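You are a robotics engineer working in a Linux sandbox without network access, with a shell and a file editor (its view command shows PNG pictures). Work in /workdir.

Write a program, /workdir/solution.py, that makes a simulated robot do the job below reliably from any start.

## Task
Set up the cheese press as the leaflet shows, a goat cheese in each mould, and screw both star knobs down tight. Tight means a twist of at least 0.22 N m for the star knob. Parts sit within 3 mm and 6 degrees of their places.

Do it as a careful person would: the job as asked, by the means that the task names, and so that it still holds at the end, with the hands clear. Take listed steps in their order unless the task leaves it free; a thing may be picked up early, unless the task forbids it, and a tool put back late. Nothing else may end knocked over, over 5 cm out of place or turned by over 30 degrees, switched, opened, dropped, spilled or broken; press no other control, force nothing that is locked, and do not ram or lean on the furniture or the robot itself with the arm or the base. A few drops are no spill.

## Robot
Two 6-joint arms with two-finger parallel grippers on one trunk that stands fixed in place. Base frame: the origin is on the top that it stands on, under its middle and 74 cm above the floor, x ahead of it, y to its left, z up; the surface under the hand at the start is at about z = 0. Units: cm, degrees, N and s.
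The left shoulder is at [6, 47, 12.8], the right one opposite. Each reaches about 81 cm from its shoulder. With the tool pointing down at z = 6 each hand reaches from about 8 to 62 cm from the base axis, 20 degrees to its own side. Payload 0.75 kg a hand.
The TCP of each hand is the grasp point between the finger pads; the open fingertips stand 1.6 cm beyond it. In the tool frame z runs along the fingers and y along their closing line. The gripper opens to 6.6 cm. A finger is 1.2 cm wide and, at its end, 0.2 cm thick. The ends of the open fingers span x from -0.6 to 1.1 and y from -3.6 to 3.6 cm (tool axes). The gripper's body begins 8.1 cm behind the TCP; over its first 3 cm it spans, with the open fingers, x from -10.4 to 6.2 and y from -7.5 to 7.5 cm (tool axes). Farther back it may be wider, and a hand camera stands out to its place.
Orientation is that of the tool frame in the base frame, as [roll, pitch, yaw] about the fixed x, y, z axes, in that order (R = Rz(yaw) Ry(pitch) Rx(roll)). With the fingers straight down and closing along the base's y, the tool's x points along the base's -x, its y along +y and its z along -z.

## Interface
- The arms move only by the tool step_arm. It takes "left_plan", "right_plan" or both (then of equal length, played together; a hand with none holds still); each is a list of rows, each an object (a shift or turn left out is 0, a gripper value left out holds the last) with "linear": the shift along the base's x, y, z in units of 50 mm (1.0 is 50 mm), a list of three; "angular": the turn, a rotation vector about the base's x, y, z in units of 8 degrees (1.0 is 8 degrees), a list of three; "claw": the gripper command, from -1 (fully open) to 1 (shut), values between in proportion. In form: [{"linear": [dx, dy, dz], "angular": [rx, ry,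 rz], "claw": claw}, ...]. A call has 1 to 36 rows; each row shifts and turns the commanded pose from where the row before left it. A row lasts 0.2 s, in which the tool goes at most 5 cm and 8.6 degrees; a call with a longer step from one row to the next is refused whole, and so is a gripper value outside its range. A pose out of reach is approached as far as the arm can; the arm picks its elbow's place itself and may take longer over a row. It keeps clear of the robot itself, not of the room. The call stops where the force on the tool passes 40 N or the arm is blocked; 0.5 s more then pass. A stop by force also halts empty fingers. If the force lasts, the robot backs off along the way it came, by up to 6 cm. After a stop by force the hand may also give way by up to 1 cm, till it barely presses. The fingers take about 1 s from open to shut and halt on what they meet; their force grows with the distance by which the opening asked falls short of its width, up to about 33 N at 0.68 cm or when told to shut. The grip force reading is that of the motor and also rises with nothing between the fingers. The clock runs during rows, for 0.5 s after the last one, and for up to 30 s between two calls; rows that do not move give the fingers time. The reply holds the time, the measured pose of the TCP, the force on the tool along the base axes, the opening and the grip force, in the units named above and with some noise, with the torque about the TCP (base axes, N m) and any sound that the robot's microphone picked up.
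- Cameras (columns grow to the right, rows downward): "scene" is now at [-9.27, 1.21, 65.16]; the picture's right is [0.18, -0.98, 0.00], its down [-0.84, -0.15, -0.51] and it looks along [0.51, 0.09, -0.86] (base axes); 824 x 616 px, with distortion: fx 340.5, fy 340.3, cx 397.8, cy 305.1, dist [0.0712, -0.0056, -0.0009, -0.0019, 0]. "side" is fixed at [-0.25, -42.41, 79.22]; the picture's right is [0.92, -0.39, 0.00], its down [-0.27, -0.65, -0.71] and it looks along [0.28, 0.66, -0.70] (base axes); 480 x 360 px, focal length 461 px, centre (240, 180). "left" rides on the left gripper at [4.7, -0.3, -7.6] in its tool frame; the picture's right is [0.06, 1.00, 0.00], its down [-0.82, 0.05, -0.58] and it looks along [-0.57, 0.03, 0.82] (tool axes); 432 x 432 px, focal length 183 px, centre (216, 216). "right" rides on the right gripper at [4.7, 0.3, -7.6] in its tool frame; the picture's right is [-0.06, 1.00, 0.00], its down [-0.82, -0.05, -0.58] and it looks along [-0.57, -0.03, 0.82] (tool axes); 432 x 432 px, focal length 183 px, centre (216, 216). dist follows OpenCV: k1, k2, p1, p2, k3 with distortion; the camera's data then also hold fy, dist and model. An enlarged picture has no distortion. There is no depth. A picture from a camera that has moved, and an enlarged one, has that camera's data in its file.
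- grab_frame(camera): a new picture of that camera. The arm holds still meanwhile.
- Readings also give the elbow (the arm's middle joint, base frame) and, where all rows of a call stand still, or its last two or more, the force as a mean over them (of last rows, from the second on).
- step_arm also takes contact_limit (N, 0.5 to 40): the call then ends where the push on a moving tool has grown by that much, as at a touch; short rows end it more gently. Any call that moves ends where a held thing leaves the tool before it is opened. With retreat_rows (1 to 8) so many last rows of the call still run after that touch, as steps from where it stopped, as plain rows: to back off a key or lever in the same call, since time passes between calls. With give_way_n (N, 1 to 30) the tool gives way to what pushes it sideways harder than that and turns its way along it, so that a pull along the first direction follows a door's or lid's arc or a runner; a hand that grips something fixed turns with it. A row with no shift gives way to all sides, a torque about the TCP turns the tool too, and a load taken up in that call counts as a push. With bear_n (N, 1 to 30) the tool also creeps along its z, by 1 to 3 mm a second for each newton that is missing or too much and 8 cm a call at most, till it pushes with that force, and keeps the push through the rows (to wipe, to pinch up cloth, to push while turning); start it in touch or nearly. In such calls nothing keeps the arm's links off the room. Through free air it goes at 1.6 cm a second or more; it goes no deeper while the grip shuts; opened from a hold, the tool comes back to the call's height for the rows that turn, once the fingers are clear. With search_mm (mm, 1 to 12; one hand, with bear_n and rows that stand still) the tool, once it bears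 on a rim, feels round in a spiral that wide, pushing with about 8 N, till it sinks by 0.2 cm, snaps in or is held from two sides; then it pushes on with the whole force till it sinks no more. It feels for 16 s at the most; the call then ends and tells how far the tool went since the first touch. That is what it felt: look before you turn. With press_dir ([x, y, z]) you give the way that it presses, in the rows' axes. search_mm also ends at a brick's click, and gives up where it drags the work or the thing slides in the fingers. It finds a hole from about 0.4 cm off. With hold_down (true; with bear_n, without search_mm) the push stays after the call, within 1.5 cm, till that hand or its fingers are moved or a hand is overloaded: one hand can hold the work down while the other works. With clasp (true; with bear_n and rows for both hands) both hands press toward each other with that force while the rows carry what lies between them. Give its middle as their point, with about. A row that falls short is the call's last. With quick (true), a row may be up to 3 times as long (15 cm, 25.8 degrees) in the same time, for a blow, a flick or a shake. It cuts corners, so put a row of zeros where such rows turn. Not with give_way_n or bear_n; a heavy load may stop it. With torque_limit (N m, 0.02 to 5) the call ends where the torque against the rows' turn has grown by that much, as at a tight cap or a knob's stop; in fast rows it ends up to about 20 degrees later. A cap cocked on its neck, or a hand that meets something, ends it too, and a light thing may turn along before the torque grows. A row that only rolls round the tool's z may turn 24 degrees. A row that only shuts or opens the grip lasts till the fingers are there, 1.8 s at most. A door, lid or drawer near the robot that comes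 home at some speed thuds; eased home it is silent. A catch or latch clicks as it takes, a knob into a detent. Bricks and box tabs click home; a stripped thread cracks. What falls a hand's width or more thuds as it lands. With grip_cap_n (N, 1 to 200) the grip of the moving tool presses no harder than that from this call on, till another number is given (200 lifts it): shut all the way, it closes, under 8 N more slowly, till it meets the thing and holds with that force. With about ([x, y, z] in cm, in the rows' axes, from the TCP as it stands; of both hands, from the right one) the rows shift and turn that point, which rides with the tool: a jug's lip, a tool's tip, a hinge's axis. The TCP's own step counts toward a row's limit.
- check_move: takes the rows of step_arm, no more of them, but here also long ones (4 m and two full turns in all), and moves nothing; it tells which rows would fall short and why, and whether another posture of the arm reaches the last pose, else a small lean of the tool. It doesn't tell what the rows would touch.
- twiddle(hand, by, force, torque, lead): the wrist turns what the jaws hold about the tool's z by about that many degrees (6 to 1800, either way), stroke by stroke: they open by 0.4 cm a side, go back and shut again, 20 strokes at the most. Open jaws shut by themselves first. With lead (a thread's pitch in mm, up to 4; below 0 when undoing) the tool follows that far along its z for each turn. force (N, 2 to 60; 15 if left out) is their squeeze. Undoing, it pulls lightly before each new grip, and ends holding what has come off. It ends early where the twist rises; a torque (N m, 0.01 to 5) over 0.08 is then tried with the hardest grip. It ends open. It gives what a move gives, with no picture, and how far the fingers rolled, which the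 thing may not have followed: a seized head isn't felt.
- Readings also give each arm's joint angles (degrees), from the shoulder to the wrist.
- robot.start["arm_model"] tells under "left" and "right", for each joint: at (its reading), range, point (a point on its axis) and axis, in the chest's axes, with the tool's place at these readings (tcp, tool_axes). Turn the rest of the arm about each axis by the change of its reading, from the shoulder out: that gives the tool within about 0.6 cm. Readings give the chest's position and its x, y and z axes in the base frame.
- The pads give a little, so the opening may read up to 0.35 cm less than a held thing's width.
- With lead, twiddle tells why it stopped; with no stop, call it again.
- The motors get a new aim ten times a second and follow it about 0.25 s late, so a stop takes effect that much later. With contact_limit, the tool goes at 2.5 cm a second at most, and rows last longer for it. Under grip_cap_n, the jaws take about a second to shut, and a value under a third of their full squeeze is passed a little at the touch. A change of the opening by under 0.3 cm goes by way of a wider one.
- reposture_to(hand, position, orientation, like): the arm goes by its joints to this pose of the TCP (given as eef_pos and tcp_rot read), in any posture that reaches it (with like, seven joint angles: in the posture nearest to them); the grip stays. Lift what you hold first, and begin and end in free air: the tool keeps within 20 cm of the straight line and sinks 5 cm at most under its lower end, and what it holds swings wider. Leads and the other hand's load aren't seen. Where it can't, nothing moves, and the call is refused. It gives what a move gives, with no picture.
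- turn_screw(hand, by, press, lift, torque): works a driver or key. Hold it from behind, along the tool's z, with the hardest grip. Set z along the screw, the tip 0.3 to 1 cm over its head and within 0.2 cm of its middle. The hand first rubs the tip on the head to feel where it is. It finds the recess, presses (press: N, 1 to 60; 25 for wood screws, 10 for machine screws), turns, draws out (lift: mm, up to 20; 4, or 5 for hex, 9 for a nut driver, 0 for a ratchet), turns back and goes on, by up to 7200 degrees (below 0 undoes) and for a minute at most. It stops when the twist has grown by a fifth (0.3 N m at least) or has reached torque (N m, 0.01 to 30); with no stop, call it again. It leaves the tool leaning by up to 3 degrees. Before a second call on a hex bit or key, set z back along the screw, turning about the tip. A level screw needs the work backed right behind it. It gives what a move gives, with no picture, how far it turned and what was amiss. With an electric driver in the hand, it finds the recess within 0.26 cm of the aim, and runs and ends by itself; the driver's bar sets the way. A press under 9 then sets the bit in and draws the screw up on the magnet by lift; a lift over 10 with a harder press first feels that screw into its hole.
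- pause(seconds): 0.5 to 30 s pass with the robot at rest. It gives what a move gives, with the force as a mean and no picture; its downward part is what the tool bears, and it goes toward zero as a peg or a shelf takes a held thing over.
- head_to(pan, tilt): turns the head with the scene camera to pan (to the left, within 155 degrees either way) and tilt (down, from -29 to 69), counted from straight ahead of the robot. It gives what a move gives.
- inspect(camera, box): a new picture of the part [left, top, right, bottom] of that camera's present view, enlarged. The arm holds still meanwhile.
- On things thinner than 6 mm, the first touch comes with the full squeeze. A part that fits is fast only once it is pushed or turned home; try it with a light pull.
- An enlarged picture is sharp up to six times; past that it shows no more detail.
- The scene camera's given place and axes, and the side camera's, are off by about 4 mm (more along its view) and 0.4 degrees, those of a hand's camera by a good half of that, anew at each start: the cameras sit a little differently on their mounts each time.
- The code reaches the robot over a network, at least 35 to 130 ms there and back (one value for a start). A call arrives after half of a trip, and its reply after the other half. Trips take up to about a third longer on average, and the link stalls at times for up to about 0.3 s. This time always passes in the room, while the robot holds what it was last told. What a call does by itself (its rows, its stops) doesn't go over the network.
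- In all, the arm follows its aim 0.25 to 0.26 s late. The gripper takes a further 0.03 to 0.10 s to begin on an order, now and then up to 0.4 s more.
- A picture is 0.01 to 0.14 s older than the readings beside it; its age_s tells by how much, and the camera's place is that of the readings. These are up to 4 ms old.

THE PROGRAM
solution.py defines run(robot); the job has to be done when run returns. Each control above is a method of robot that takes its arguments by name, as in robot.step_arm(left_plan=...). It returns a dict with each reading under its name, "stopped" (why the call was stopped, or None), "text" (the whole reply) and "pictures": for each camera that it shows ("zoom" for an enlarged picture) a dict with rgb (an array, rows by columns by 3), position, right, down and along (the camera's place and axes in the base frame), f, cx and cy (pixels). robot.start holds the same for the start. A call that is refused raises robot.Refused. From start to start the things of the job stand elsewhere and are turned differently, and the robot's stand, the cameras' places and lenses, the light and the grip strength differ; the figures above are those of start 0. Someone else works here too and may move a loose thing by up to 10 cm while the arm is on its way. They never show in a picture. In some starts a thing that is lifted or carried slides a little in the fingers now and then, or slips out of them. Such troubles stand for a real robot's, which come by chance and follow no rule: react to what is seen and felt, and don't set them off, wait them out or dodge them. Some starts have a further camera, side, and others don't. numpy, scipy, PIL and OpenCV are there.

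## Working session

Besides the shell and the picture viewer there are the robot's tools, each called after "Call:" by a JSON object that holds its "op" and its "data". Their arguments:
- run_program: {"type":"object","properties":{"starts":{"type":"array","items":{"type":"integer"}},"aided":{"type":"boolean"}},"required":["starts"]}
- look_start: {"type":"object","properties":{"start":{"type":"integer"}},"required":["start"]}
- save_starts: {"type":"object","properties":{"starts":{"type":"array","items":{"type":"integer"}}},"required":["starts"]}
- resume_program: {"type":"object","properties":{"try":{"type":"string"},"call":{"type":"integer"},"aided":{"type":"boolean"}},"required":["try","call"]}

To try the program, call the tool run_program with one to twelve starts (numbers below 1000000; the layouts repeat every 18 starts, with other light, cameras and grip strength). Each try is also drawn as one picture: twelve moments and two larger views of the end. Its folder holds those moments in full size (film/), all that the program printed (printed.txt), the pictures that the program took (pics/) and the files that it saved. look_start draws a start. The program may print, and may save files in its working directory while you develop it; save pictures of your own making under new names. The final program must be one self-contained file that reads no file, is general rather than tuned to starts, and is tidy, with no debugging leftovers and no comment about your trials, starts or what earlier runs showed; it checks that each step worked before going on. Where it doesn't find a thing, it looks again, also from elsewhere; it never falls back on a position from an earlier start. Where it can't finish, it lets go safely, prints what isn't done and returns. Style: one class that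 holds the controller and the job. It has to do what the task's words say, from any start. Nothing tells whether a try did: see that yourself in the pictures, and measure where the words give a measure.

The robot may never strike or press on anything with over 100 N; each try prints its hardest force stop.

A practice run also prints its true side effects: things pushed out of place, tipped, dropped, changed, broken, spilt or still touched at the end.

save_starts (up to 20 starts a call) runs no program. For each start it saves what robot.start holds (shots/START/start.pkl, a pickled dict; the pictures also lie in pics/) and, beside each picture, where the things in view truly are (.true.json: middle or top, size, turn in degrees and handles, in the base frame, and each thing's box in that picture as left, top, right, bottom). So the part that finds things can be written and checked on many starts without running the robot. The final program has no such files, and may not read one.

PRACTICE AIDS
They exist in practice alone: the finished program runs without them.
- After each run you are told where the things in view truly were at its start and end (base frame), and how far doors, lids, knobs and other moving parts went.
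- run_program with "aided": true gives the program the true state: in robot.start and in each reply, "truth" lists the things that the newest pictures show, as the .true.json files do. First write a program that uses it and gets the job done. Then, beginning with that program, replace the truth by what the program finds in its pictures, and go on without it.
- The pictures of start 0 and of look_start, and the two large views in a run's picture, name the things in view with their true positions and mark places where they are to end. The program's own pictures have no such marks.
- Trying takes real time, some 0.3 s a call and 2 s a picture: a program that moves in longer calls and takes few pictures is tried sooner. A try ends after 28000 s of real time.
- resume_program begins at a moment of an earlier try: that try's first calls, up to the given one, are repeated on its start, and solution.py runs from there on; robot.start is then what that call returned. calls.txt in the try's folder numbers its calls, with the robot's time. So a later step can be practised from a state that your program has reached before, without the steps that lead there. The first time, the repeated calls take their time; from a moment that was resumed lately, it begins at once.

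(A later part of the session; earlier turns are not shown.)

```bash
cd /workdir && sed -n 1,320p src/c_job.py
```

```text
# ---------------------------------------------------------------- the job

PARK = {'left': (30, 49, 28), 'right': (32, -40, 28)}
OVERVIEWS = {'left': [(28, 26, 25), (24, 36, 24), (34, 22, 24)], 'right': [(27, -10, 25), (22, -16, 25), (32, -16, 24)]}
WANTED = dict(base=1, plate=1, bar=1, board=1, mould=3, cheese=3, follower=3, spring=2, knob=2, collar=4)
SQUEEZE = dict(plate=25, mould=14, cheese=5, follower=20, bar=33, collar=20, spring=14, knob=20)
LONG = ('plate', 'bar')
THREAD, TIGHT = 1.25, 0.3


class Mishap(Exception):
    """A step didn't go as planned."""


def new_slot(kind, on, x, z, mouth, drop=0.1):
    """A place for a part: at x and z on another one. It is entered at the height mouth, and let go at drop."""
    return Record(kind=kind, on=on, T=pose((x, 0, z)), mouth=mouth, drop=drop, part=None, rehearsal=None)


def new_slots():
    """The leaflet's steps in their order."""
    base = new_slot('base', None, 0, 0, 0)
    plate = new_slot('plate', base, 0, 2.4, 0.4)
    moulds = [new_slot('mould', plate, k * POCKET_X, 0.42, 0.68) for k in (1, 0, -1)]
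    slots = [base, plate] + moulds
    slots += [new_slot('cheese', mould, 0, 0.4, 5.2) for mould in moulds]
    slots += [new_slot('follower', mould, 0, 4.2, 1.4, 0.2) for mould in moulds]
    z = 11.0
    for kind, thickness in (('bar', 1.6), ('collar', 0.8), ('spring', 3.6), ('collar', 0.8), ('knob', 0)):
        slots += [new_slot(kind, base, k * ROD_X, z, ROD_TOP - z) for k in ((0,) if kind == 'bar' else (1, -1))]
        z += thickness
    return slots


def seat_of(slot):
    return slot.T if slot.on is None else upright(slot.on.part.T, slot.on.part.T[:3, 3]) @ slot.T


def drop_for(slot, grip):
    """How far over its seat a part is let go: the fingertips stay clear of the seat, and of a mould's rim."""
    tips = put(grip, [(x, 0, TIP) for x in FINGER[-1, 1:3]])[:, 2].min()
    return max(slot.drop, 0.2 - tips + slot.mouth * (slot.kind == 'cheese'))


def gape_for(kind):
    return min(GRIPS[kind][0] + (0.9 if kind == 'bar' else 1.4), OPEN)


def rise_for(kind):
    """How far above its grip the hand is when the fingertips are just clear of the part."""
    return SHAPES[kind][0].z1 + 0.7 - GRIPS[kind][1] if kind == 'plate' else height(kind) + 0.7 - GRIPS[kind][1]


class CheesePress:
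    """Moves the arms, keeps track of the parts and builds the press."""

    def __init__(self, robot):
        self.robot = robot
        self.arms = [new_arm(name, robot.start['arm_model'][name], robot.start['chest position']) for name in PARK]
        self.slots = new_slots()
        self.parts = []
        self.fixtures = [new_part('turret', pose((*arm.shoulder[:2], 0))) for arm in self.arms] + [new_part('trunk', pose())]
        self.head_error = np.eye(4)
        self.failures = []
        self.note(robot.start)

    # ------------------------------------------------------------ moving

    def note(self, reply):
        """Takes over the readings of a reply."""
        for arm in self.arms:
            tool = pose(reply[arm.name + '_eef_pos'])
            tool[:3, :3] = Rotation.from_euler('xyz', reply[arm.name + '_tcp_rot'], degrees=True).as_matrix()
            rough = np.array(reply[arm.name + '_joint angles'])[JOINTS]
            fine = joints_for(arm, tool, rough, as_read=True)
            arm.q = rough if fine is None else fine
            arm.opening = reply[arm.name + '_opening']
            if arm.held:
                arm.held.T = true_pose(arm) @ inv(arm.grip)
        return reply

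    def step(self, arm, rows, **options):
        reply = self.note(self.robot.step_arm(**{arm.name + '_plan': rows}, **options))
        if reply['stopped']:
            arm.lead = np.zeros(6)
            raise Mishap(f'the {arm.name} arm was stopped: {reply["stopped"]}')
        return reply

    def play(self, arm, path, touching=False):
        """Leads the arm through these joint readings; the commands run ahead by the joints' friction and sag."""
        half, sag = play_of(arm, arm.q)
        q, lead = arm.q, arm.lead
        last, rows = chain(arm, q + lead + sag)[0], []
        for target in path:
            half, sag = play_of(arm, target)
            q, lead = target, np.clip(np.clip(lead, -half, half) + (target - q) * half / 0.04, -half, half)
            aim = chain(arm, q + lead + sag)[0]
            way = gap(last, aim)
            n = int(max(norm(way[:3]) / 3.5, norm(way[3:]) / 8)) + 1
            rows += [{'linear': (way[:3] / 5 / n).tolist(), 'angular': (way[3:] / 8 / n).tolist()}] * n
            last = aim
        q0, lead0 = arm.q, arm.lead  # DBG
        for k in range(0, len(rows), 36):
            self.step(arm, rows[k:k + 36])
        self.record(arm, q0, lead0, q, lead, len(rows), touching)  # DBG
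        arm.lead = q + lead - arm.q
        if not touching:
            arm.lead = np.clip(arm.lead, -half, half)

    def line(self, arm, goal):
        """The joint readings along the straight way to a pose."""
        start, path = true_pose(arm), [arm.q]
        way = gap(start, goal)
        n = int(max(norm(way[:3]) / 1.2, norm(way[3:]) / 6)) + 1
        for k in range(1, n + 1):
            path.append(joints_for(arm, moved(start, way * k / n), path[-1]))
            if path[-1] is None:
                raise Mishap(f'the {arm.name} arm is at the end of its reach')
        return path[1:]

    def steer(self, arm, goal, within=0.15):
        """Goes straight to a pose, and corrects till the fingertips and what they hold are that near their places."""
        points = np.array([(0, y * arm.opening / 2, TIP) for y in (-1, 1)])
        if arm.held:
            points = put(inv(arm.grip), np.c_[SHAPES[arm.held.kind][0].rim, 0 * SHAPES[arm.held.kind][0].rim[:, 0]])
        for k in range(8):
            miss = np.linalg.norm((put(goal, points) - put(true_pose(arm), points)) * (1, 1, 0.5), axis=1).max()
            if miss < within * (1 + 0.1 * k):
                break
            self.play(arm, self.line(arm, goal))
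        self.log('    steer', k, 'miss %.2f' % miss)  # DBG

    def lower(self, arm, goal, pace):
        """Lowers the hand in short steps to a pose. It gives the height that is left where something holds it up."""
        left = true_pose(arm)[2, 3] - goal[2, 3]
        for z in np.linspace(left, 0, int(abs(left) / pace) + 2)[1:]:
            for touching in (True, False):
                self.play(arm, self.line(arm, shifted(goal, (0, 0, z))), touching)
                left = true_pose(arm)[2, 3] - goal[2, 3]
                self.log('      lower %.2f' % z, gap(shifted(goal, (0, 0, z)), true_pose(arm)), self.robot.last[arm.name + '_contact_force'])  # DBG
                if left - z < 0.15:
                    break
                arm.lead = np.clip(arm.lead, -play_of(arm, arm.q)[0], play_of(arm, arm.q)[0])
            else:
                break
        return left

    def rise(self, arm, by):
        self.play(arm, self.line(arm, shifted(true_pose(arm), (0, 0, by))))

    def standing(self):
        return [p for p in self.parts if p.state != 'held']

    def obstacles(self, but=None):
        return [p for p in self.standing() + self.fixtures if p is not but]

    def route(self, arm, start, end):
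        """Joint readings that lead from start to end over all that lies between; None if the arm can't rise so far."""
        bulk = hand_points(arm.opening)
        if arm.held:
            bulk = np.vstack([bulk, put(inv(arm.grip), part_points(arm.held.kind))])
        postures = np.linspace(start, end, int((np.abs(end - start) / (3, 3, 3, 6, 6, 7)).max()) + 3)
        tools = [true_pose(arm, q) for q in postures]
        need = np.pad(lifts(np.array([put(T, bulk) for T in tools]), self.obstacles(), 1.5), 1)
        heights = arch(np.max([need[:-2], need[1:-1], need[2:]], 0))
        up, down = (np.linspace(0, h, int(h / 1.5) + 2)[1:] if h else [] for h in heights[[0, -1]])
        stops = [(0, h) for h in up] + list(enumerate(heights)) + [(-1, heights[-1] - h) for h in [0, *down]]
        path = []
        for k, h in stops:
            path.append(joints_for(arm, shifted(tools[k], (0, 0, h)), postures[k]) if h else postures[k])
            if path[-1] is None:
                return None
        return path

    def travel(self, arm, goal):
        """Takes the hand through free air to a pose."""
        end = joints_for(arm, goal, posture_for(arm, goal))
        if end is None:
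            raise Mishap(f'the {arm.name} arm is at the end of its reach')
        path = self.route(arm, arm.q, end)
        ends = [(true_pose(arm), arm.q), (goal, end)]
        for far, angle, (T, q) in itertools.product((7, 14), range(0, 360, 45), ends):
            if path:
                break
            via = joints_for(arm, shifted(T, put(pose(turn=(0, 0, angle)), (far, 0, 0))), q)
            legs = via is not None and (self.route(arm, arm.q, via), self.route(arm, via, end))
            path = legs and all(legs) and legs[0] + legs[1]
            self.log('    via', far, angle, bool(path))  # DBG
        if not path:
            raise Mishap(f'no way is free for the {arm.name} arm')
        self.play(arm, path)

    def park(self, arm):
        if norm(true_pose(arm)[:3, 3] - PARK[arm.name]) > 4:
            self.travel(arm, facing_down(PARK[arm.name], 0))

    def set_gape(self, arm, opening):
        self.step(arm, [{'claw': 1 - 2 * opening / OPEN}])

    # ------------------------------------------------------------ seeing

    def picture(self, camera, middle, size):
        box = [round(float(m + side * s / 2)) for side in (-1, 1) for m, s in zip(middle, size)]
        return new_view(self.robot.inspect(camera=camera, box=box)['pictures']['zoom'])

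    def scene_views(self, aims, zoom):
        whole = new_view(self.robot.grab_frame(camera='scene')['pictures']['scene'])
        size = np.array(whole.free.shape[::-1])
        half = size / zoom / 2
        views = [self.picture('scene', np.clip(project(whole, aim), half, size - half), 2 * half) for aim in aims]
        for view in views:
            view.T = self.head_error @ view.T
        return views

    def missing(self):
        return {kind: n - sum(p.kind == kind for p in self.parts) for kind, n in WANTED.items()}

    def survey(self):
        """Finds all the parts with the head's camera."""
        for arm in self.arms:
            self.park(arm)
        self.note(self.robot.head_to(pan=12, tilt=56))
        views = self.scene_views([(30, 31, 3), (30, -3, 3)], 2.9)
        before = views[0].T
        if not self.parts:
            self.parts = find_parts(views, WANTED, [], 0.45)

        def fit_all(camera, reaches):
            standing = self.standing()
            fit(views, [(p, on_table(p.kind, 0.5 * (p.state == 'loose'))) for p in standing], self.parts, camera, reaches)
        known = self.slots[0].part is not None
        fit_all([0.3 * known, 0.3 * known, 0.6, 0.4, 0.4, 0.3 * known], (7, 5, 4, 3, 2))
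        self.parts = [p for p in self.parts if p.state != 'loose' or p.score > 0.65]
        self.parts += find_parts(views, self.missing(), self.parts)
        fit_all([0.1 * known, 0.1 * known, 0.3, 0.2, 0.2, 0.1 * known], (3, 2))
        self.head_error = views[0].T @ inv(before) @ self.head_error
        self.log('survey', {k: n for k, n in self.missing().items() if n}, ' '.join('%s(%.1f,%.1f):%.2f' % (p.kind[:3], *p.T[:2, 3], p.score) for p in self.parts))  # DBG
        self.draw(views, self.parts)  # DBG
        if not known:
            base, = (p for p in self.parts if p.kind == 'base')
            base.T = upright(pose(turn=(0, 0, wrap(yaw_of(base.T) + 90, 180) - 90)), base.T[:3, 3])
            base.state, self.slots[0].part = 'anchor', base
            edge = max(put(p.T, part_points(p.kind))[:, 0].max() for p in self.parts)
            self.fixtures.append(new_part('leaflet', pose((edge + 1.3, 0, 0))))

    def look_from_head(self, arm):
        """Corrects the hand's pose by how the head's camera shows the long part that it holds over the press."""
        part, base = arm.held, self.slots[0].part
        views = self.scene_views([(part.T[:3, 3] + base.T[:3, 3]) / 2], 3.6)
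        press = [(p, np.zeros(6)) for p in self.parts if p.state in ('anchor', 'set')]
        fit(views, press, self.parts, camera=[0.15, 0.15, 0.1, 0.1, 0.1, 0.15], reaches=(5, 3, 2))
        before = part.T
        fit(views, [(part, np.array([0.06, 0.2, 0.06, 0.15, 0.05, 0.2]))], self.parts, reaches=(6, 4, 3, 2))
        self.log('   head', gap(before, part.T), round(base.score, 2), round(part.score, 2))  # DBG
        self.draw(views, self.parts)  # DBG
        if base.score < 0.3:
            raise Mishap('the base is not where it was')
        if part.score > 0.4:
            arm.local = gap(model_pose(arm, arm.q, arm.errors), part.T @ arm.grip)

    def hand_views(self, arm, aim=None):
        """The hand camera's whole picture and an enlarged part around the aim, with the tool's frame as their world."""
        views = [self.picture(arm.name, (216, 216), (432, 432))]
        if arm.mount is None:
            arm.mount = inv(chain(arm, arm.q)[0]) @ views[0].T
        views[0].T = arm.mount
        if aim is not None:
            middle = np.clip(project(views[0], put(inv(true_pose(arm)), aim)), 80, 352)
            views.append(self.picture(arm.name, middle, (160, 160)))
            views[1].T = arm.mount
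        return views

    def calibrate(self, arm):
        """Learns from the open fingers where the camera sits, and from the parts below where the hand is."""
        self.set_gape(arm, OPEN)
        for place in OVERVIEWS[arm.name]:
            self.travel(arm, facing_down(place, -40 if arm.name == 'left' else 50))
            view, = self.hand_views(arm)
            fingers, trials = new_part('fingers', pose(turn=(90, 0, 0))), []
            for step in itertools.product((-0.4, 0.4), (-0.3, 0.3), (-0.4, 0.4)):
                view.T = shifted(arm.mount, step)
                view.T = inv(search(view, [fingers], [], (0.45, 0.35, 0.45, 0, 0, 0), np.zeros(3), leads=2)[0]) @ view.T
                fit([view], [(fingers, np.zeros(6))], camera=[0.2, 0.2, 0.2, 0, 0, 0])
                trials.append((fingers.score, view.T))
            score, mount = max(trials, key=lambda trial: trial[0])
            self.log('mount', arm.name, gap(arm.mount, mount), round(score, 2))  # DBG
            if score > 0.7:
                arm.mount = mount
                self.look(arm)
                arm.calibrated = True
                return
        raise Mishap(f'the {arm.name} camera does not show the fingers clearly')

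    def look_in_hand(self, arm, views):
        """Corrects the held part's place in the fingers, and marks what it covers in the views."""
        stayed, slid = (new_part(arm.held.kind, inv(arm.grip)) for _ in range(2))
        slid.T = search(views[0], [slid], [slid], (0.7, 0, 0.7, 0, 8, 0), np.array([PAD_X, 0, 1]), 1500, 4)[0] @ slid.T
        for part in (stayed, slid):
            fit(views, [(part, np.array([0.2, 0.05, 0.2, 0.7, 3, 0.5]))], [part])
        part = slid if slid.score > stayed.score + 0.08 else stayed
        self.log('    in hand', gap(inv(arm.grip), part.T), round(stayed.score, 2), round(slid.score, 2), round(part.shown))  # DBG
        self.draw(views, [part])  # DBG
        if part.score > 0.5:
            arm.grip = inv(part.T)
        for view in views:
            mask_part(view, new_part(part.kind, inv(arm.grip)))

    def place_camera(self, views, expected, marks, wide):
        """Fits the views' camera to the parts that they show; gives the share of the outlines that was found."""
        view = views[0]
        view.T = expected
        reach = (0, 0, 0, 8, 8, 8) if wide else (0.9, 0.9, 0.6, 0, 0, 0)
        view.T = inv(search(view, marks, marks, reach, view.T[:3, 3], 4000 if wide else 800, 3)[0]) @ view.T
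        fixed = [(p, np.zeros(6)) for p in marks]
        if wide:
            fit([view], fixed, marks, camera=[1, 1, 1, 2, 2, 2], reaches=(7, 5, 4))
        fit([view], fixed, marks, camera=[0.4, 0.4, 0.4, 0.7, 0.7, 0.7], reaches=(5, 4, 3))
        for other in views:
```

```bash
cd /workdir && sed -n 320,620p src/c_job.py; cat src/z_dev.py; cat build.py
```

```text
        for other in views:
            other.T = view.T
        return sum(p.score * p.shown for p in marks) / max(sum(p.shown for p in marks), 12)

    def look(self, arm, focus=None, aim=None):
        """Looks with the hand's camera: corrects the hand's pose, the held part's and those of the parts near by."""
        views = self.hand_views(arm, aim)
        for view in views:
            mask_hand(view, arm.opening)
        if arm.held:
            self.look_in_hand(arm, views)
        tool = true_pose(arm)
        views[0].T = tool @ arm.mount
        marks = [p for p in self.standing() if len(outline(views[0], p).P) > 5]
        trials = []
        for wide in (False, True)[not arm.calibrated:]:
            trials.append((self.place_camera(views, tool @ arm.mount, marks, wide), views[0].T))
            if trials[-1][0] > 0.5:
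                break
        quality, camera = max(trials, key=lambda trial: trial[0])
        for view in views:
            view.T = camera
        before = [p.T for p in marks]
        if focus and (focus.state == 'loose' or focus.kind == 'knob'):
            settle_on(views[0], focus, marks, 1.0 if focus.state == 'loose' else 0.2, 4)
        spreads = {'loose': 0.12, 'set': 0.03, 'anchor': 0}
        fit(views, [(p, on_table(p.kind, 0.3 if p is focus else spreads[p.state]) + np.eye(6)[2] * 0.15 * (p is focus and p.kind == 'knob' and p.state == 'set')) for p in marks], marks,
            camera=[0.2, 0.2, 0.2, 0.4, 0.4, 0.4], reaches=(4, 3, 2))
        seen = views[0].T @ inv(arm.mount)
        self.log('   look', arm.name, gap(tool, seen), [round(t[0], 2) for t in trials], ' '.join('%s%s:%.2f' % ('*' * (p is focus), p.kind[:3], p.score) for p in marks if p.shown > 10), *[gap(T, p.T)[[0, 1, 5]] for p, T in zip(marks, before) if p is focus])  # DBG
        self.draw(views, marks)  # DBG
        for part, T in zip(marks, before):
            if quality < 0.3 or part.score < 0.5 or (part is not focus and norm((T - tool)[:2, 3]) > 15):
                part.T = T
        if quality < 0.3:
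            raise Mishap(f'the {arm.name} camera does not show the parts as expected')
        learn(arm, arm.q, seen)
        if arm.held:
            arm.held.T = seen @ inv(arm.grip)

    # ------------------------------------------------------------ choosing a grip

    def stance(self, arm, kind, T, grip, rises, but=None):
        """The cost and the pose of the best way to face a part at T with this grip; the hand must also reach above it."""
        if kind not in SYMMETRY:
            T = upright(pose(turn=(0, 0, straight_yaw(arm, T[:3, 3]))), T[:3, 3])
        facings = [T @ pose(turn=(0, 0, a)) for a in range(0, 360, SYMMETRY.get(kind, 15))]
        tools = [F @ grip for F in facings]
        costs = np.array([strain(arm, tool, rises[-1]) for tool in tools])
        if costs.min() < 99:
            hand = hand_points(gape_for(kind))
            near = [p for p in self.obstacles(but) if beside(p, T[:3, 3])[0].min() < 22]
            room = clearances(np.array([put(tool, hand) for tool in tools]) + (0, 0, rises[0]), near)
            costs += (np.maximum(2 - room, 0) ** 2).sum(0) + 99 * (room.min(0) < 0.28)
            for failed in self.failures:
                costs += [3 * (norm(gap(failed, tool) / (3, 3, 3, 6, 6, 6)) < 1) for tool in tools]
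        for k in np.argsort(costs):
            goals = [shifted(tools[k], (0, 0, z)) for z in rises]
            if costs[k] < 99 and all(joints_for(arm, goal, posture_for(arm, goal)) is not None for goal in goals):
                return costs[k], facings[k]
        return np.inf, None

    def stance_at(self, arm, slot, grip):
        return self.stance(arm, slot.kind, seat_of(slot), grip, (drop_for(slot, grip), slot.mouth + 3.5), slot.kind == 'cheese' and slot.on and slot.on.part)

    def choose(self, parts, slot, arms):
        """The easiest way to bring one of the parts to the slot: cost, arm, part, its facing and the grip."""
        leans = {'knob': (0,) if slot.on else (0, 10, 20), 'bar': (0, 8, 16, 24, 32)}.get(slot.kind, (0, 10, 20, 30, -15, -22))
        ways = [(np.inf,)]
        for arm, lean, side in itertools.product(arms, leans, (0, -5, 5, -9, 9) if slot.kind == 'bar' else (0,)):
            grip = grip_of(slot.kind, -lean, side)
            cost = self.stance_at(arm, slot, grip)[0] + (lean / 15) ** 2 + (side / 10) ** 2
            for part in parts:
                if cost < min(way[0] for way in ways):
                    more, facing = self.stance(arm, part.kind, part.T, grip, (0, rise_for(part.kind) + 3), part)
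                    ways.append((cost + more, arm, part, facing, grip))
        return min(ways, key=lambda way: way[0])

    def free_spot(self, kind):
        """A slot on the bare table where both hands have room."""
        spots = np.insert(TABLE[::6, ::6].reshape(-1, 2), 2, 0, axis=1)
        room = np.min([beside(p, spots)[0].min(0) for p in self.obstacles()], 0)
        far = np.max([np.linalg.norm((spots - arm.shoulder)[:, :2], axis=1) for arm in self.arms], 0)
        costs = np.maximum(6 - room, 0) + 0.3 * np.maximum(far, 53) + 99 * (room < 2.6)
        costs += np.maximum(15 - np.linalg.norm(spots, axis=1), 0)
        best = np.argsort(costs)[:20]
        for k, arm in itertools.product(best, self.arms):
            costs[k] += self.stance(arm, kind, pose(spots[k]), grip_of(kind, 0), (0, 5))[0]
        slot = new_slot(kind, None, 0, 0, 0, 0.03)
        slot.T = pose(spots[best[costs[best].argmin()]])
        return slot

    # ------------------------------------------------------------ handling

    def forget(self, part):
        self.parts = [p for p in self.parts if p is not part]

    def pick(self, arm, part, grip):
        kind, rise, expected = part.kind, rise_for(part.kind), part.T[:3, 3]
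        self.travel(arm, shifted(part.T @ grip, (0, 0, rise + 3)))
        self.set_gape(arm, gape_for(kind))
        for z, aim in ((rise + 3, None), (rise, expected + (0, 0, height(kind) / 2))):
            self.steer(arm, shifted(part.T @ grip, (0, 0, z)), 0.7 if aim is None else 0.2)
            self.look(arm, part, aim)
            if part.score < (0.75 if kind in LONG else 0.55) or norm(part.T[:3, 3] - expected) > 0.9:
                self.forget(part)
                raise Mishap(f'the {kind} is not where it was')
        self.steer(arm, shifted(part.T @ grip, (0, 0, rise)), 0.07)
        self.failures.append(part.T @ grip)
        if self.lower(arm, part.T @ grip, 0.6) > 0.25:
            raise Mishap(f'the fingers did not get down beside the {kind}')
        self.steer(arm, part.T @ grip, 0.1)
        off = put(inv(part.T @ grip), true_pose(arm)[:3, 3])
        reply = self.step(arm, [{'claw': 1}] + [{}] * 3, grip_cap_n=SQUEEZE[kind])
        self.log('  gripped', kind, arm.opening, reply[arm.name + '_finger_force'], off)  # DBG
        if not -0.6 < arm.opening - GRIPS[kind][0] < 0.25:
            raise Mishap(f'the fingers did not close on the {kind}')
        self.failures.pop()
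        arm.held, arm.grip, part.state = part, grip @ pose(off * (1, 0, 1)), 'held'
        self.rise(arm, 2.5)
        self.look(arm, aim=part.T[:3, 3] + (0, 0, height(kind) / 2))

    def facing_for(self, arm, slot, grip):
        """How a part that is held with this grip is best turned in the slot."""
        facing, place = self.stance_at(arm, slot, grip)[1], seat_of(slot)[:3, 3]
        if slot.on and slot.kind == 'knob':
            facing = pose(place, (0, 0, straight_yaw(arm, place + (0, 0, 1)) + 150))
        if facing is None:
            raise Mishap(f'there is no room to set the {slot.kind} down')
        return inv(seat_of(slot)) @ facing

    def rehearse(self, arm, slot, grip):
        """Takes the empty hand to where it will hold a part that hides the press, and notes how it lies there."""
        turn = self.facing_for(arm, slot, grip)
        for z in (3, 1.2):
            goal = shifted(seat_of(slot) @ turn @ grip, (0, 0, slot.mouth + z))
            self.travel(arm, goal) if z == 3 else self.steer(arm, goal)
            self.look(arm, aim=put(seat_of(slot) @ turn, (ROD_X, 0, slot.mouth)))
        slot.rehearsal = arm, arm.q, true_pose(arm)

    def put_down(self, arm, slot):
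        """Brings the held part over the slot and lowers it in."""
        kind, turn = slot.kind, self.facing_for(arm, slot, arm.grip)

        def hand_at(z, miss=(0, 0, 0)):
            return seat_of(slot) @ turn @ pose((*miss[:2], z), (0, 0, miss[2])) @ arm.grip
        self.travel(arm, hand_at(slot.mouth + 3.5))
        if slot.rehearsal and slot.rehearsal[0] is arm:
            learn(*slot.rehearsal)
        self.look(arm)
        depth = max(slot.mouth - (0.3 if kind == 'knob' else 0.7), slot.drop)
        for k, miss in enumerate([(0, 0, 0), (0, 0, 0), (0.12, 0, 0), (-0.12, 0, 0), (0, 0.1, 0), (0, -0.1, 0)]):
            if k < 2 and kind in LONG:
                self.steer(arm, hand_at(slot.mouth + 1.2), 0.12)
                self.look(arm)
                self.look_from_head(arm)
            elif k < 2:
                self.steer(arm, hand_at(slot.mouth + 3.2), 0.12)
                self.look(arm, aim=put(seat_of(slot), (0, 0, slot.mouth + 1.5)))
            self.steer(arm, hand_at(slot.mouth + 0.35, miss), 0.05)
            left = self.lower(arm, hand_at(depth, miss), 0.25)
            self.log('  entered' if left < 0.2 else '  BLOCKED', kind, k, 'left %.2f' % left)  # DBG
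            if left < 0.2 or kind == 'knob':
                break
        else:
            raise Mishap(f'the {kind} did not go into its place')
        if kind != 'knob' and depth > slot.drop:
            left = self.lower(arm, hand_at(drop_for(slot, arm.grip), miss), 0.6)
            self.log('  seated', kind, 'left %.2f' % left)  # DBG
            if left > 0.35:
                raise Mishap(f'the {kind} is stuck on its way down')

    def start_thread(self, arm):
        """Gives the knob, which rests on its rod, its first turn in one sweep of the wrist."""
        start, axis, path = true_pose(arm), arm.held.T[:3, 3], [arm.q]
        for angle in np.linspace(0, arm.q[5] + 150, 40)[1:]:
            goal = moved(start, np.array([0, 0, -0.05 - THREAD / 10 * angle / 360, 0, 0, -angle]), axis)
            path.append(joints_for(arm, goal, path[-1]))
        for k in range(1, 40, 13):
            self.play(arm, path[k:k + 13], True)
            self.log('    turned', arm.q[5], arm.held.T[:3, 3] - axis, self.robot.last[arm.name + '_contact_force'], self.robot.last[arm.name + '_torque'], arm.opening)  # DBG

    def screw(self, arm, knob, by):
        reply = self.note(self.robot.twiddle(hand=arm.name, by=by, force=15, torque=TIGHT, lead=THREAD))
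        arm.held, knob.state, arm.lead = None, 'set', np.zeros(6)
        knob.T = upright(knob.T, np.r_[knob.T[:2, 3], (true_pose(arm) @ inv(grip_of('knob', 0)))[2, 3]])
        self.log('    screwed', arm.q[5], knob.T[:3, 3], put(inv(true_pose(arm)), knob.T[:3, 3]), arm.opening)  # DBG
        self.look(arm, knob, knob.T[:3, 3] + (0, 0, 2))
        self.log('    seen', knob.T[:3, 3], put(inv(true_pose(arm)), knob.T[:3, 3]), knob.score)  # DBG
        return reply

    def tighten(self):
        for arm, slot in zip(self.arms, self.slots[-2:]):
            knob = slot.part
            self.checkpoint('tighten')  # DBG
            knob.T = pose(knob.T[:3, 3], (0, 0, yaw_of(knob.T) + 60 * round(wrap(straight_yaw(arm, knob.T[:3, 3]) - yaw_of(knob.T)) / 60)))
            self.travel(arm, shifted(knob.T @ grip_of('knob', 0), (0, 0, 3)))
            self.set_gape(arm, 5.2)
            self.look(arm, knob, knob.T[:3, 3] + (0, 0, 2))
            self.steer(arm, shifted(knob.T @ grip_of('knob', 0), (0, 0, 2)), 0.1)
            self.steer(arm, knob.T @ grip_of('knob', 0), 0.1)
        for _ in range(5):
            for arm, slot in zip(self.arms, self.slots[-2:]):
                knob = slot.part
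                self.checkpoint('tighten')  # DBG
                self.steer(arm, upright(true_pose(arm) @ inv(grip_of('knob', 0)), knob.T[:3, 3]) @ grip_of('knob', 0), 0.1)
                self.screw(arm, knob, 1080)
        for arm in self.arms:
            self.set_gape(arm, OPEN)
            self.rise(arm, 4)
            self.park(arm)

    def release(self, arm):
        part = arm.held
        self.play(arm, [arm.q])
        self.set_gape(arm, gape_for(part.kind))
        arm.held, part.state = None, 'loose'
        return part

    def fetch(self, slot):
        """Picks up a part for the slot. It gives the arm, and where that is to take it: the slot or a place for the other arm."""
        parts = [p for p in self.parts if p.kind == slot.kind and p.state == 'loose']
        way = self.choose(parts, slot, self.arms)
        if way[0] > 5 and slot.kind not in LONG:
            spot = self.free_spot(slot.kind)
            first = self.choose(parts, spot, self.arms)
            if max(first[0], self.choose([new_part(slot.kind, spot.T)], slot, self.arms)[0]) + 2 < way[0]:
                way, slot = first, spot
        if way[0] == np.inf:
            raise Mishap(f'no {slot.kind} can be reached')
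        _, arm, part, part.T, grip = way
        self.log('fetch', part.kind, part.T[:2, 3], arm.name, 'cost %.1f' % way[0], 'yaw %.0f' % yaw_of(part.T), grip[:3, 2], '' if slot.on else slot.T[:2, 3])  # DBG
        for other in self.arms:
            if other is not arm:
                self.park(other)
        if not arm.calibrated:
            self.calibrate(arm)
        if slot.kind in LONG and not (slot.rehearsal and slot.rehearsal[0] is arm):
            self.rehearse(arm, slot, grip)
        self.pick(arm, part, grip)
        return arm, slot

    def fill(self, slot):
        arm = next((arm for arm in self.arms if arm.held), None)
        if arm is None:
            arm, slot = self.fetch(slot)
        elif self.stance_at(arm, slot, arm.grip)[0] > 10:
            slot = self.free_spot(slot.kind)
        self.put_down(arm, slot)
        if slot.on and slot.kind == 'knob':
            slot.part = arm.held
            self.look(arm, aim=arm.held.T[:3, 3] + (0, 0, 2))
            self.start_thread(arm)
            self.look(arm, aim=arm.held.T[:3, 3] + (0, 0, 2))
            self.screw(arm, slot.part, 720)
            self.set_gape(arm, 5.2)
            self.rise(arm, 3)
            self.look(arm, slot.part, slot.part.T[:3, 3] + (0, 0, 2))
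            return
        part = self.release(arm)
        part.T = upright(part.T, seat_of(slot)[:3, 3])
        part.state, slot.part = 'set' if slot.on else 'loose', part
        self.rise(arm, rise_for(part.kind) + slot.mouth * (slot.mouth > 1) + 1)
        self.look(arm, part, part.T[:3, 3] + (0, 0, height(part.kind)))

    def recover(self):
        """Gets the hands clear after a mishap, and takes stock."""
        for arm in self.arms:
            self.note(self.robot.pause(seconds=0.5))
            if arm.held and arm.opening < GRIPS[arm.held.kind][0] - 0.8:
                self.forget(arm.held)
                arm.held = None
            if not arm.held and arm.opening < OPEN - 0.5:
                self.set_gape(arm, min(arm.opening + 1, OPEN))
        self.survey()

    def work(self):
        if not self.parts:  # DBG
            self.survey()
        for slot in self.slots:
            for _ in range(5):
                if slot.part:
                    break
                try:
                    self.checkpoint(slot.kind)  # DBG
                    self.fill(slot)
                except Mishap as mishap:
                    self.log('MISHAP', mishap)  # DBG
                    self.recover()
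            else:
                return
        self.tighten()


def run(robot):
    CheesePress(robot).work()


# ---- development only
import pickle, glob, os, traceback, time
LOG = open('log.txt', 'w')
_print = print


def print(*a, **k):
    _print(*a, file=LOG, flush=True)


np.set_printoptions(precision=2, suppress=True, linewidth=200)


class Counter:
    def __init__(self, robot):
        self._r, self.n, self.last, self.start, self.Refused = robot, 0, robot.start, robot.start, robot.Refused
        self.truth = {}

    def __getattr__(self, name):
        f = getattr(self._r, name)

        def call(**kw):
            self.n += 1
            r = f(**kw)
            if 'clock' in r:
                self.last = r
            if name in ('twiddle',) or r.get('stopped') or 'ound' in r.get('text', ''):
                print('     <%d %s: %s>' % (self.n, name, ' | '.join(l for l in r['text'].split('\n') if not l.startswith(('left_', 'right_', 'chest', 'head', 'clock', 'left j', 'right j')))))
            if r.get('truth'):
                self.truth = r['truth']
            return r
        return call


def _log(self, *a):
    print('%4d %4.0f' % (self.robot.n, self.robot.last['clock']), *a, flush=True)


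def _draw(self, views, parts):
    os.makedirs('ov', exist_ok=True)
    ims = []
    for view in views:
        im = np.clip((view.rgb / 255) ** 0.8 * 255, 0, 255).astype(np.uint8)
        im[view.free == 0] = im[view.free == 0] * 0.75
        for p in parts:
            l = outline(view, p, parts)
            if len(l.P):
                off, cl = nearest_edges(view, p.kind, l, 2)
                for (u, v), o, c in zip(l.uv, off, cl):
                    cv2.circle(im, (int(u * 16), int(v * 16)), 10, (0, 255, 0) if c > 0 and abs(o) < .9 else (255, 0, 255), -1, cv2.LINE_AA, 4)
        ims.append(im)
    k = 0
    while os.path.exists('ov/%04d_%d.jpg' % (self.robot.n, k)):
        k += 1
    cv2.imwrite('ov/%04d_%d.jpg' % (self.robot.n, k), np.hstack(ims)[..., ::-1], [1, 90])
    pickle.dump(dict(views=[dict(T=v.T, f=v.f, centre=v.centre) for v in views], parts=[(p.kind, p.T, p.state) for p in parts], clock=self.robot.last['clock'], truth=self.robot.truth,
                     arms=[dict(vars(a)) for a in self.arms]), open('ov/%04d_%d.pkl' % (self.robot.n, k), 'wb'))


def _key(r):
    return '%.1f_%.2f_%.2f' % (r['clock'], r['left_eef_pos'][0], r['right_eef_pos'][0])


def _checkpoint(self, tag):
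    self.note(self.robot.pause(seconds=0.5))
    os.makedirs('ck', exist_ok=True)
    pickle.dump((self.robot.n, self.robot.last['clock'], self.robot.last['left_eef_pos'] + self.robot.last['right_eef_pos'], {k: v for k, v in vars(self).items() if k != 'robot'}), open('ck/%04d.pkl' % self.robot.n, 'wb'))
    self.log('======== checkpoint', tag)
    if tag == STOP_AT:
        raise SystemExit


def _record(self, arm, *a):
    with open('plays.pkl', 'ab') as f:
        pickle.dump((self.robot.n, arm.name, *a, arm.q, play_of(arm, arm.q), arm.held and arm.held.kind, self.robot.last[arm.name + '_contact_force']), f)


CheesePress.record = _record
CheesePress.log, CheesePress.draw, CheesePress.checkpoint = _log, _draw, _checkpoint


def run(robot):
    robot = Counter(robot)
    job = CheesePress(robot)
    try:
        if robot.start['clock'] > 0:
            here = np.array(robot.start['left_eef_pos'] + robot.start['right_eef_pos'])
            cks = [pickle.load(open(f, 'rb')) for f in sorted(glob.glob('/workdir/runs/*/ck/*.pkl'))]
            n, _, _, state = min(cks, key=lambda c: abs(c[1] - robot.start['clock']) * .1 + np.abs(here - c[2]).sum())
            vars(job).update(state)
            robot.n = n
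            for old, new in zip(job.slots, new_slots()):
                old.T, old.mouth, old.drop = new.T, new.mouth, new.drop
            job.note(robot.start)
        job.work()
    except SystemExit:
        pass
    except Exception:
        print(traceback.format_exc())
    print('END', robot.n, robot.last['clock'])
import sys
src=''.join(open('/workdir/src/'+f).read() for f in ('a_vision.py','a2_find.py','b_arm.py','c_job.py'))
if sys.argv[1:2]==['final']:
    src=''.join(l for l in src.splitlines(True) if '# DBG' not in l)
else:
    src+=open('/workdir/src/z_dev.py').read()+'\nSTOP_AT = %r\n'%(sys.argv[1] if sys.argv[1:] else None)
open('/workdir/solution.py','w').write(src); compile(src,'solution.py','exec')
```

```bash
cd /workdir; tail -n 60 runs/015_start5/log.txt | cut -c1-330; ls runs | tail -n 16
```

```text
1016 1079     via 7 180 False
1016 1079     via 7 225 False
1016 1079     via 7 225 False
1016 1079     via 7 270 False
1016 1079     via 7 270 False
1016 1079     via 7 315 False
1016 1079     via 7 315 False
1016 1079     via 14 0 False
1016 1079     via 14 0 False
1016 1079     via 14 45 False
1016 1079     via 14 45 False
1016 1079     via 14 90 False
1016 1079     via 14 90 False
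1016 1079     via 14 135 False
1016 1079     via 14 135 False
1016 1079     via 14 180 False
1016 1079     via 14 180 False
1016 1079     via 14 225 False
1016 1079     via 14 225 False
1016 1079     via 14 270 False
1016 1079     via 14 270 False
1016 1079     via 14 315 False
1016 1079     via 14 315 False
Traceback (most recent call last):
  File "solution.py", line 1318, in work
    self.fill(slot)
    ~~~~~~~~~^^^^^^
  File "solution.py", line 1289, in fill
    self.rise(arm, 3)
    ~~~~~~~~~^^^^^^^^
  File "solution.py", line 864, in rise
    self.play(arm, self.line(arm, shifted(true_pose(arm), (0, 0, by))))
                   ~~~~~~~~~^^^^^^^^^^^^^^^^^^^^^^^^^^^^^^^^^^^^^^^^^^
  File "solution.py", line 833, in line
    raise Mishap(f'the {arm.name} arm is at the end of its reach')
<run_path>.Mishap: the right arm is at the end of its reach

During handling of the above exception, another exception occurred:

Traceback (most recent call last):
  File "solution.py", line 1425, in run
    job.work()
    ~~~~~~~~^^
  File "solution.py", line 1321, in work
    self.recover()
    ~~~~~~~~~~~~^^
  File "solution.py", line 1307, in recover
    self.survey()
    ~~~~~~~~~~~^^
  File "solution.py", line 936, in survey
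    self.park(arm)
    ~~~~~~~~~^^^^^
  File "solution.py", line 910, in park
    self.travel(arm, facing_down(PARK[arm.name], 0))
    ~~~~~~~~~~~^^^^^^^^^^^^^^^^^^^^^^^^^^^^^^^^^^^^^
  File "solution.py", line 905, in travel
    raise Mishap(f'no way is free for the {arm.name} arm')
<run_path>.Mishap: no way is free for the right arm

END 1016 1078.8
015_start0
015_start1
015_start10
015_start11
015_start12
015_start2
015_start3
015_start4
015_start5
015_start6
015_start7
015_start9
016_start0
016_start3
016_start4
016_start7
```

```bash
cd /workdir && grep -v "via " runs/015_start5/log.txt | tail -n 75 | head -n 52 | cut -c1-420; tail -n 22 runs/015_start5/calls.txt | cut -c1-200
```

```text
 959  946 ======== checkpoint knob
 959  946 fetch knob [31.65  0.49] right cost 1.0 yaw 60 [ 0.  0. -1.] 
 964  960     steer 2 miss 0.15
 965  960    look right [ 0.02 -0.11 -0.19  0.15 -0.26 -0.21] [0.7] bas:1.00 pla:1.00 boa:1.00 kno:0.58 *kno:0.82 [ 0.03  0.16 -0.65]
 966  962     steer 1 miss 0.18
 968  962    look right [ 0.06 -0.    0.17 -0.3   0.28  0.1 ] [0.67] pla:0.16 boa:1.00 kno:0.54 *kno:0.83 [0.09 0.06 0.25]
 975  967     steer 7 miss 0.12
 976  968       lower 1.46 [ 0.05  0.05  0.03  0.23 -0.09  0.01] [0.0, 1.7, 2.3]
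 977  969       lower 0.97 [ 0.01 -0.01  0.02  0.23 -0.09 -0.07] [0.2, 1.5, 3.5]
 978  970       lower 0.49 [ 0.06  0.06 -0.03  0.32 -0.13 -0.16] [0.4, 0.4, 3.3]
 979  970       lower 0.00 [ 0.02  0.04  0.03  0.24 -0.08 -0.15] [0.5, 2.6, 3.0]
 979  970     steer 0 miss 0.06
 980  972   gripped knob 3.59 17.8 [-0.04  0.   -0.03]
 983  974     in hand [ 0.03 -0.   -0.33  0.02  0.11 -0.01] 1.0 1.0 76
 983  974    look right [-0.09  0.35 -0.14 -0.06 -0.36 -0.56] [0.46, 0.38] pla:0.43 kno:0.51
 985  980     in hand [-0.01 -0.    0.02  0.02  0.2  -0.03] 0.83 0.83 35
 985  980    look right [-0.03 -0.24  0.34 -0.23 -0.14  0.86] [0.76] bas:0.95 pla:0.87 bar:0.62 mou:1.00 mou:1.00 mou:1.00 fol:0.14 col:0.77 col:0.92
 987  982     steer 2 miss 0.10
 989  982     in hand [ 0.02  0.   -0.04  0.1   0.07 -0.05] 0.88 0.85 75
 989  982    look right [ 0.   -0.01 -0.01  0.01  0.05 -0.13] [0.79] bas:0.95 pla:0.91 bar:0.48 mou:1.00 mou:1.00 mou:1.00 fol:0.31 col:0.60 col:0.98
 997  989     steer 7 miss 0.09
 998  990       lower 0.65 [ 0.03 -0.   -0.    0.43  0.   -0.01] [0.4, 1.5, 3.2]
 999  990       lower 0.43 [ 0.05  0.03  0.1   0.3   0.03 -0.11] [0.9, 2.7, 2.8]
1000  991       lower 0.22 [ 0.04  0.02  0.21  0.3   0.03 -0.1 ] [1.8, 3.2, 12.0]
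1001  992       lower 0.22 [ 0.05  0.01  0.2   0.49 -0.08 -0.1 ] [0.8, 3.2, 13.9]
1001  992   BLOCKED knob 0 left 0.41
1003  992     in hand [ 0.01  0.   -0.   -0.02  0.19  0.05] 0.81 0.83 75
1003  992    look right [ 0.    0.02 -0.01  0.05  0.02 -0.01] [0.85] bas:0.97 pla:0.96 bar:0.72 mou:1.00 mou:1.00 fol:0.42 spr:0.72 col:0.94
1004  996     turned -149.18963487741408 [0.   0.02 0.  ] [1.2, 2.7, 11.9] [-0.22, -0.02, -0.03] 3.59
1005  999     turned -148.74263176157606 [-0.    0.01  0.  ] [-2.3, -4.2, 3.0] [0.11, -0.09, 0.0] 3.59
1006 1002     turned -148.66905289107515 [0.   0.01 0.  ] [0.5, 2.5, 7.5] [0.04, -0.06, 0.05] 3.59
1008 1002     in hand [-0.    0.   -0.   -0.03 -0.09  0.05] 0.81 0.87 75
1008 1002    look right [ 0.01  0.01  0.   -0.14 -0.01 -0.05] [0.87] bas:1.00 pla:0.94 bar:0.71 mou:1.00 mou:1.00 fol:0.50 spr:0.73 col:0.94
     <1009 twiddle: fingers rolled: 360.0 | strokes: 5>
1009 1073     screwed 174.08628396746272 [ 21.23 -11.75  17.66] [ 0.1  -0.    2.55] 6.59
1011 1073    look right [ 0.2  -0.06 -0.13  0.46  0.04  0.41] [0.62] bas:0.88 pla:0.83 bar:0.33 mou:1.00 fol:0.41 spr:1.00 *kno:0.89 col:0.58 col:0.98 [-0.01  0.1  25.35]
1011 1073     seen [ 21.22 -11.65  18.3 ] [ 0.14 -0.25  1.79] 0.8887150963147481
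1012 1074 MISHAP the right arm is at the end of its reach
Traceback (most recent call last):
  File "solution.py", line 1318, in work
    self.fill(slot)
    ~~~~~~~~~^^^^^^
  File "solution.py", line 1289, in fill
    self.rise(arm, 3)
    ~~~~~~~~~^^^^^^^^
  File "solution.py", line 864, in rise
    self.play(arm, self.line(arm, shifted(true_pose(arm), (0, 0, by))))
                   ~~~~~~~~~^^^^^^^^^^^^^^^^^^^^^^^^^^^^^^^^^^^^^^^^^^
  File "solution.py", line 833, in line
    raise Mishap(f'the {arm.name} arm is at the end of its reach')
<run_path>.Mishap: the right arm is at the end of its reach

995 987.4 s step_arm
996 988.1 s step_arm
997 988.9 s step_arm
998 989.6 s step_arm
999 990.4 s step_arm
1000 991.1 s step_arm
1001 991.9 s step_arm
1002 991.9 s inspect
1003 992.0 s inspect
1004 995.6 s step_arm
1005 998.8 s step_arm
1006 1001.9 s step_arm
1007 1002.0 s inspect
1008 1002.0 s inspect
1009 1072.6 s twiddle
1010 1072.6 s inspect
1011 1072.7 s inspect
1012 1074.3 s step_arm
1013 1075.4 s pause
1014 1076.3 s step_arm
1015 1077.4 s pause
1016 1078.8 s step_arm
```

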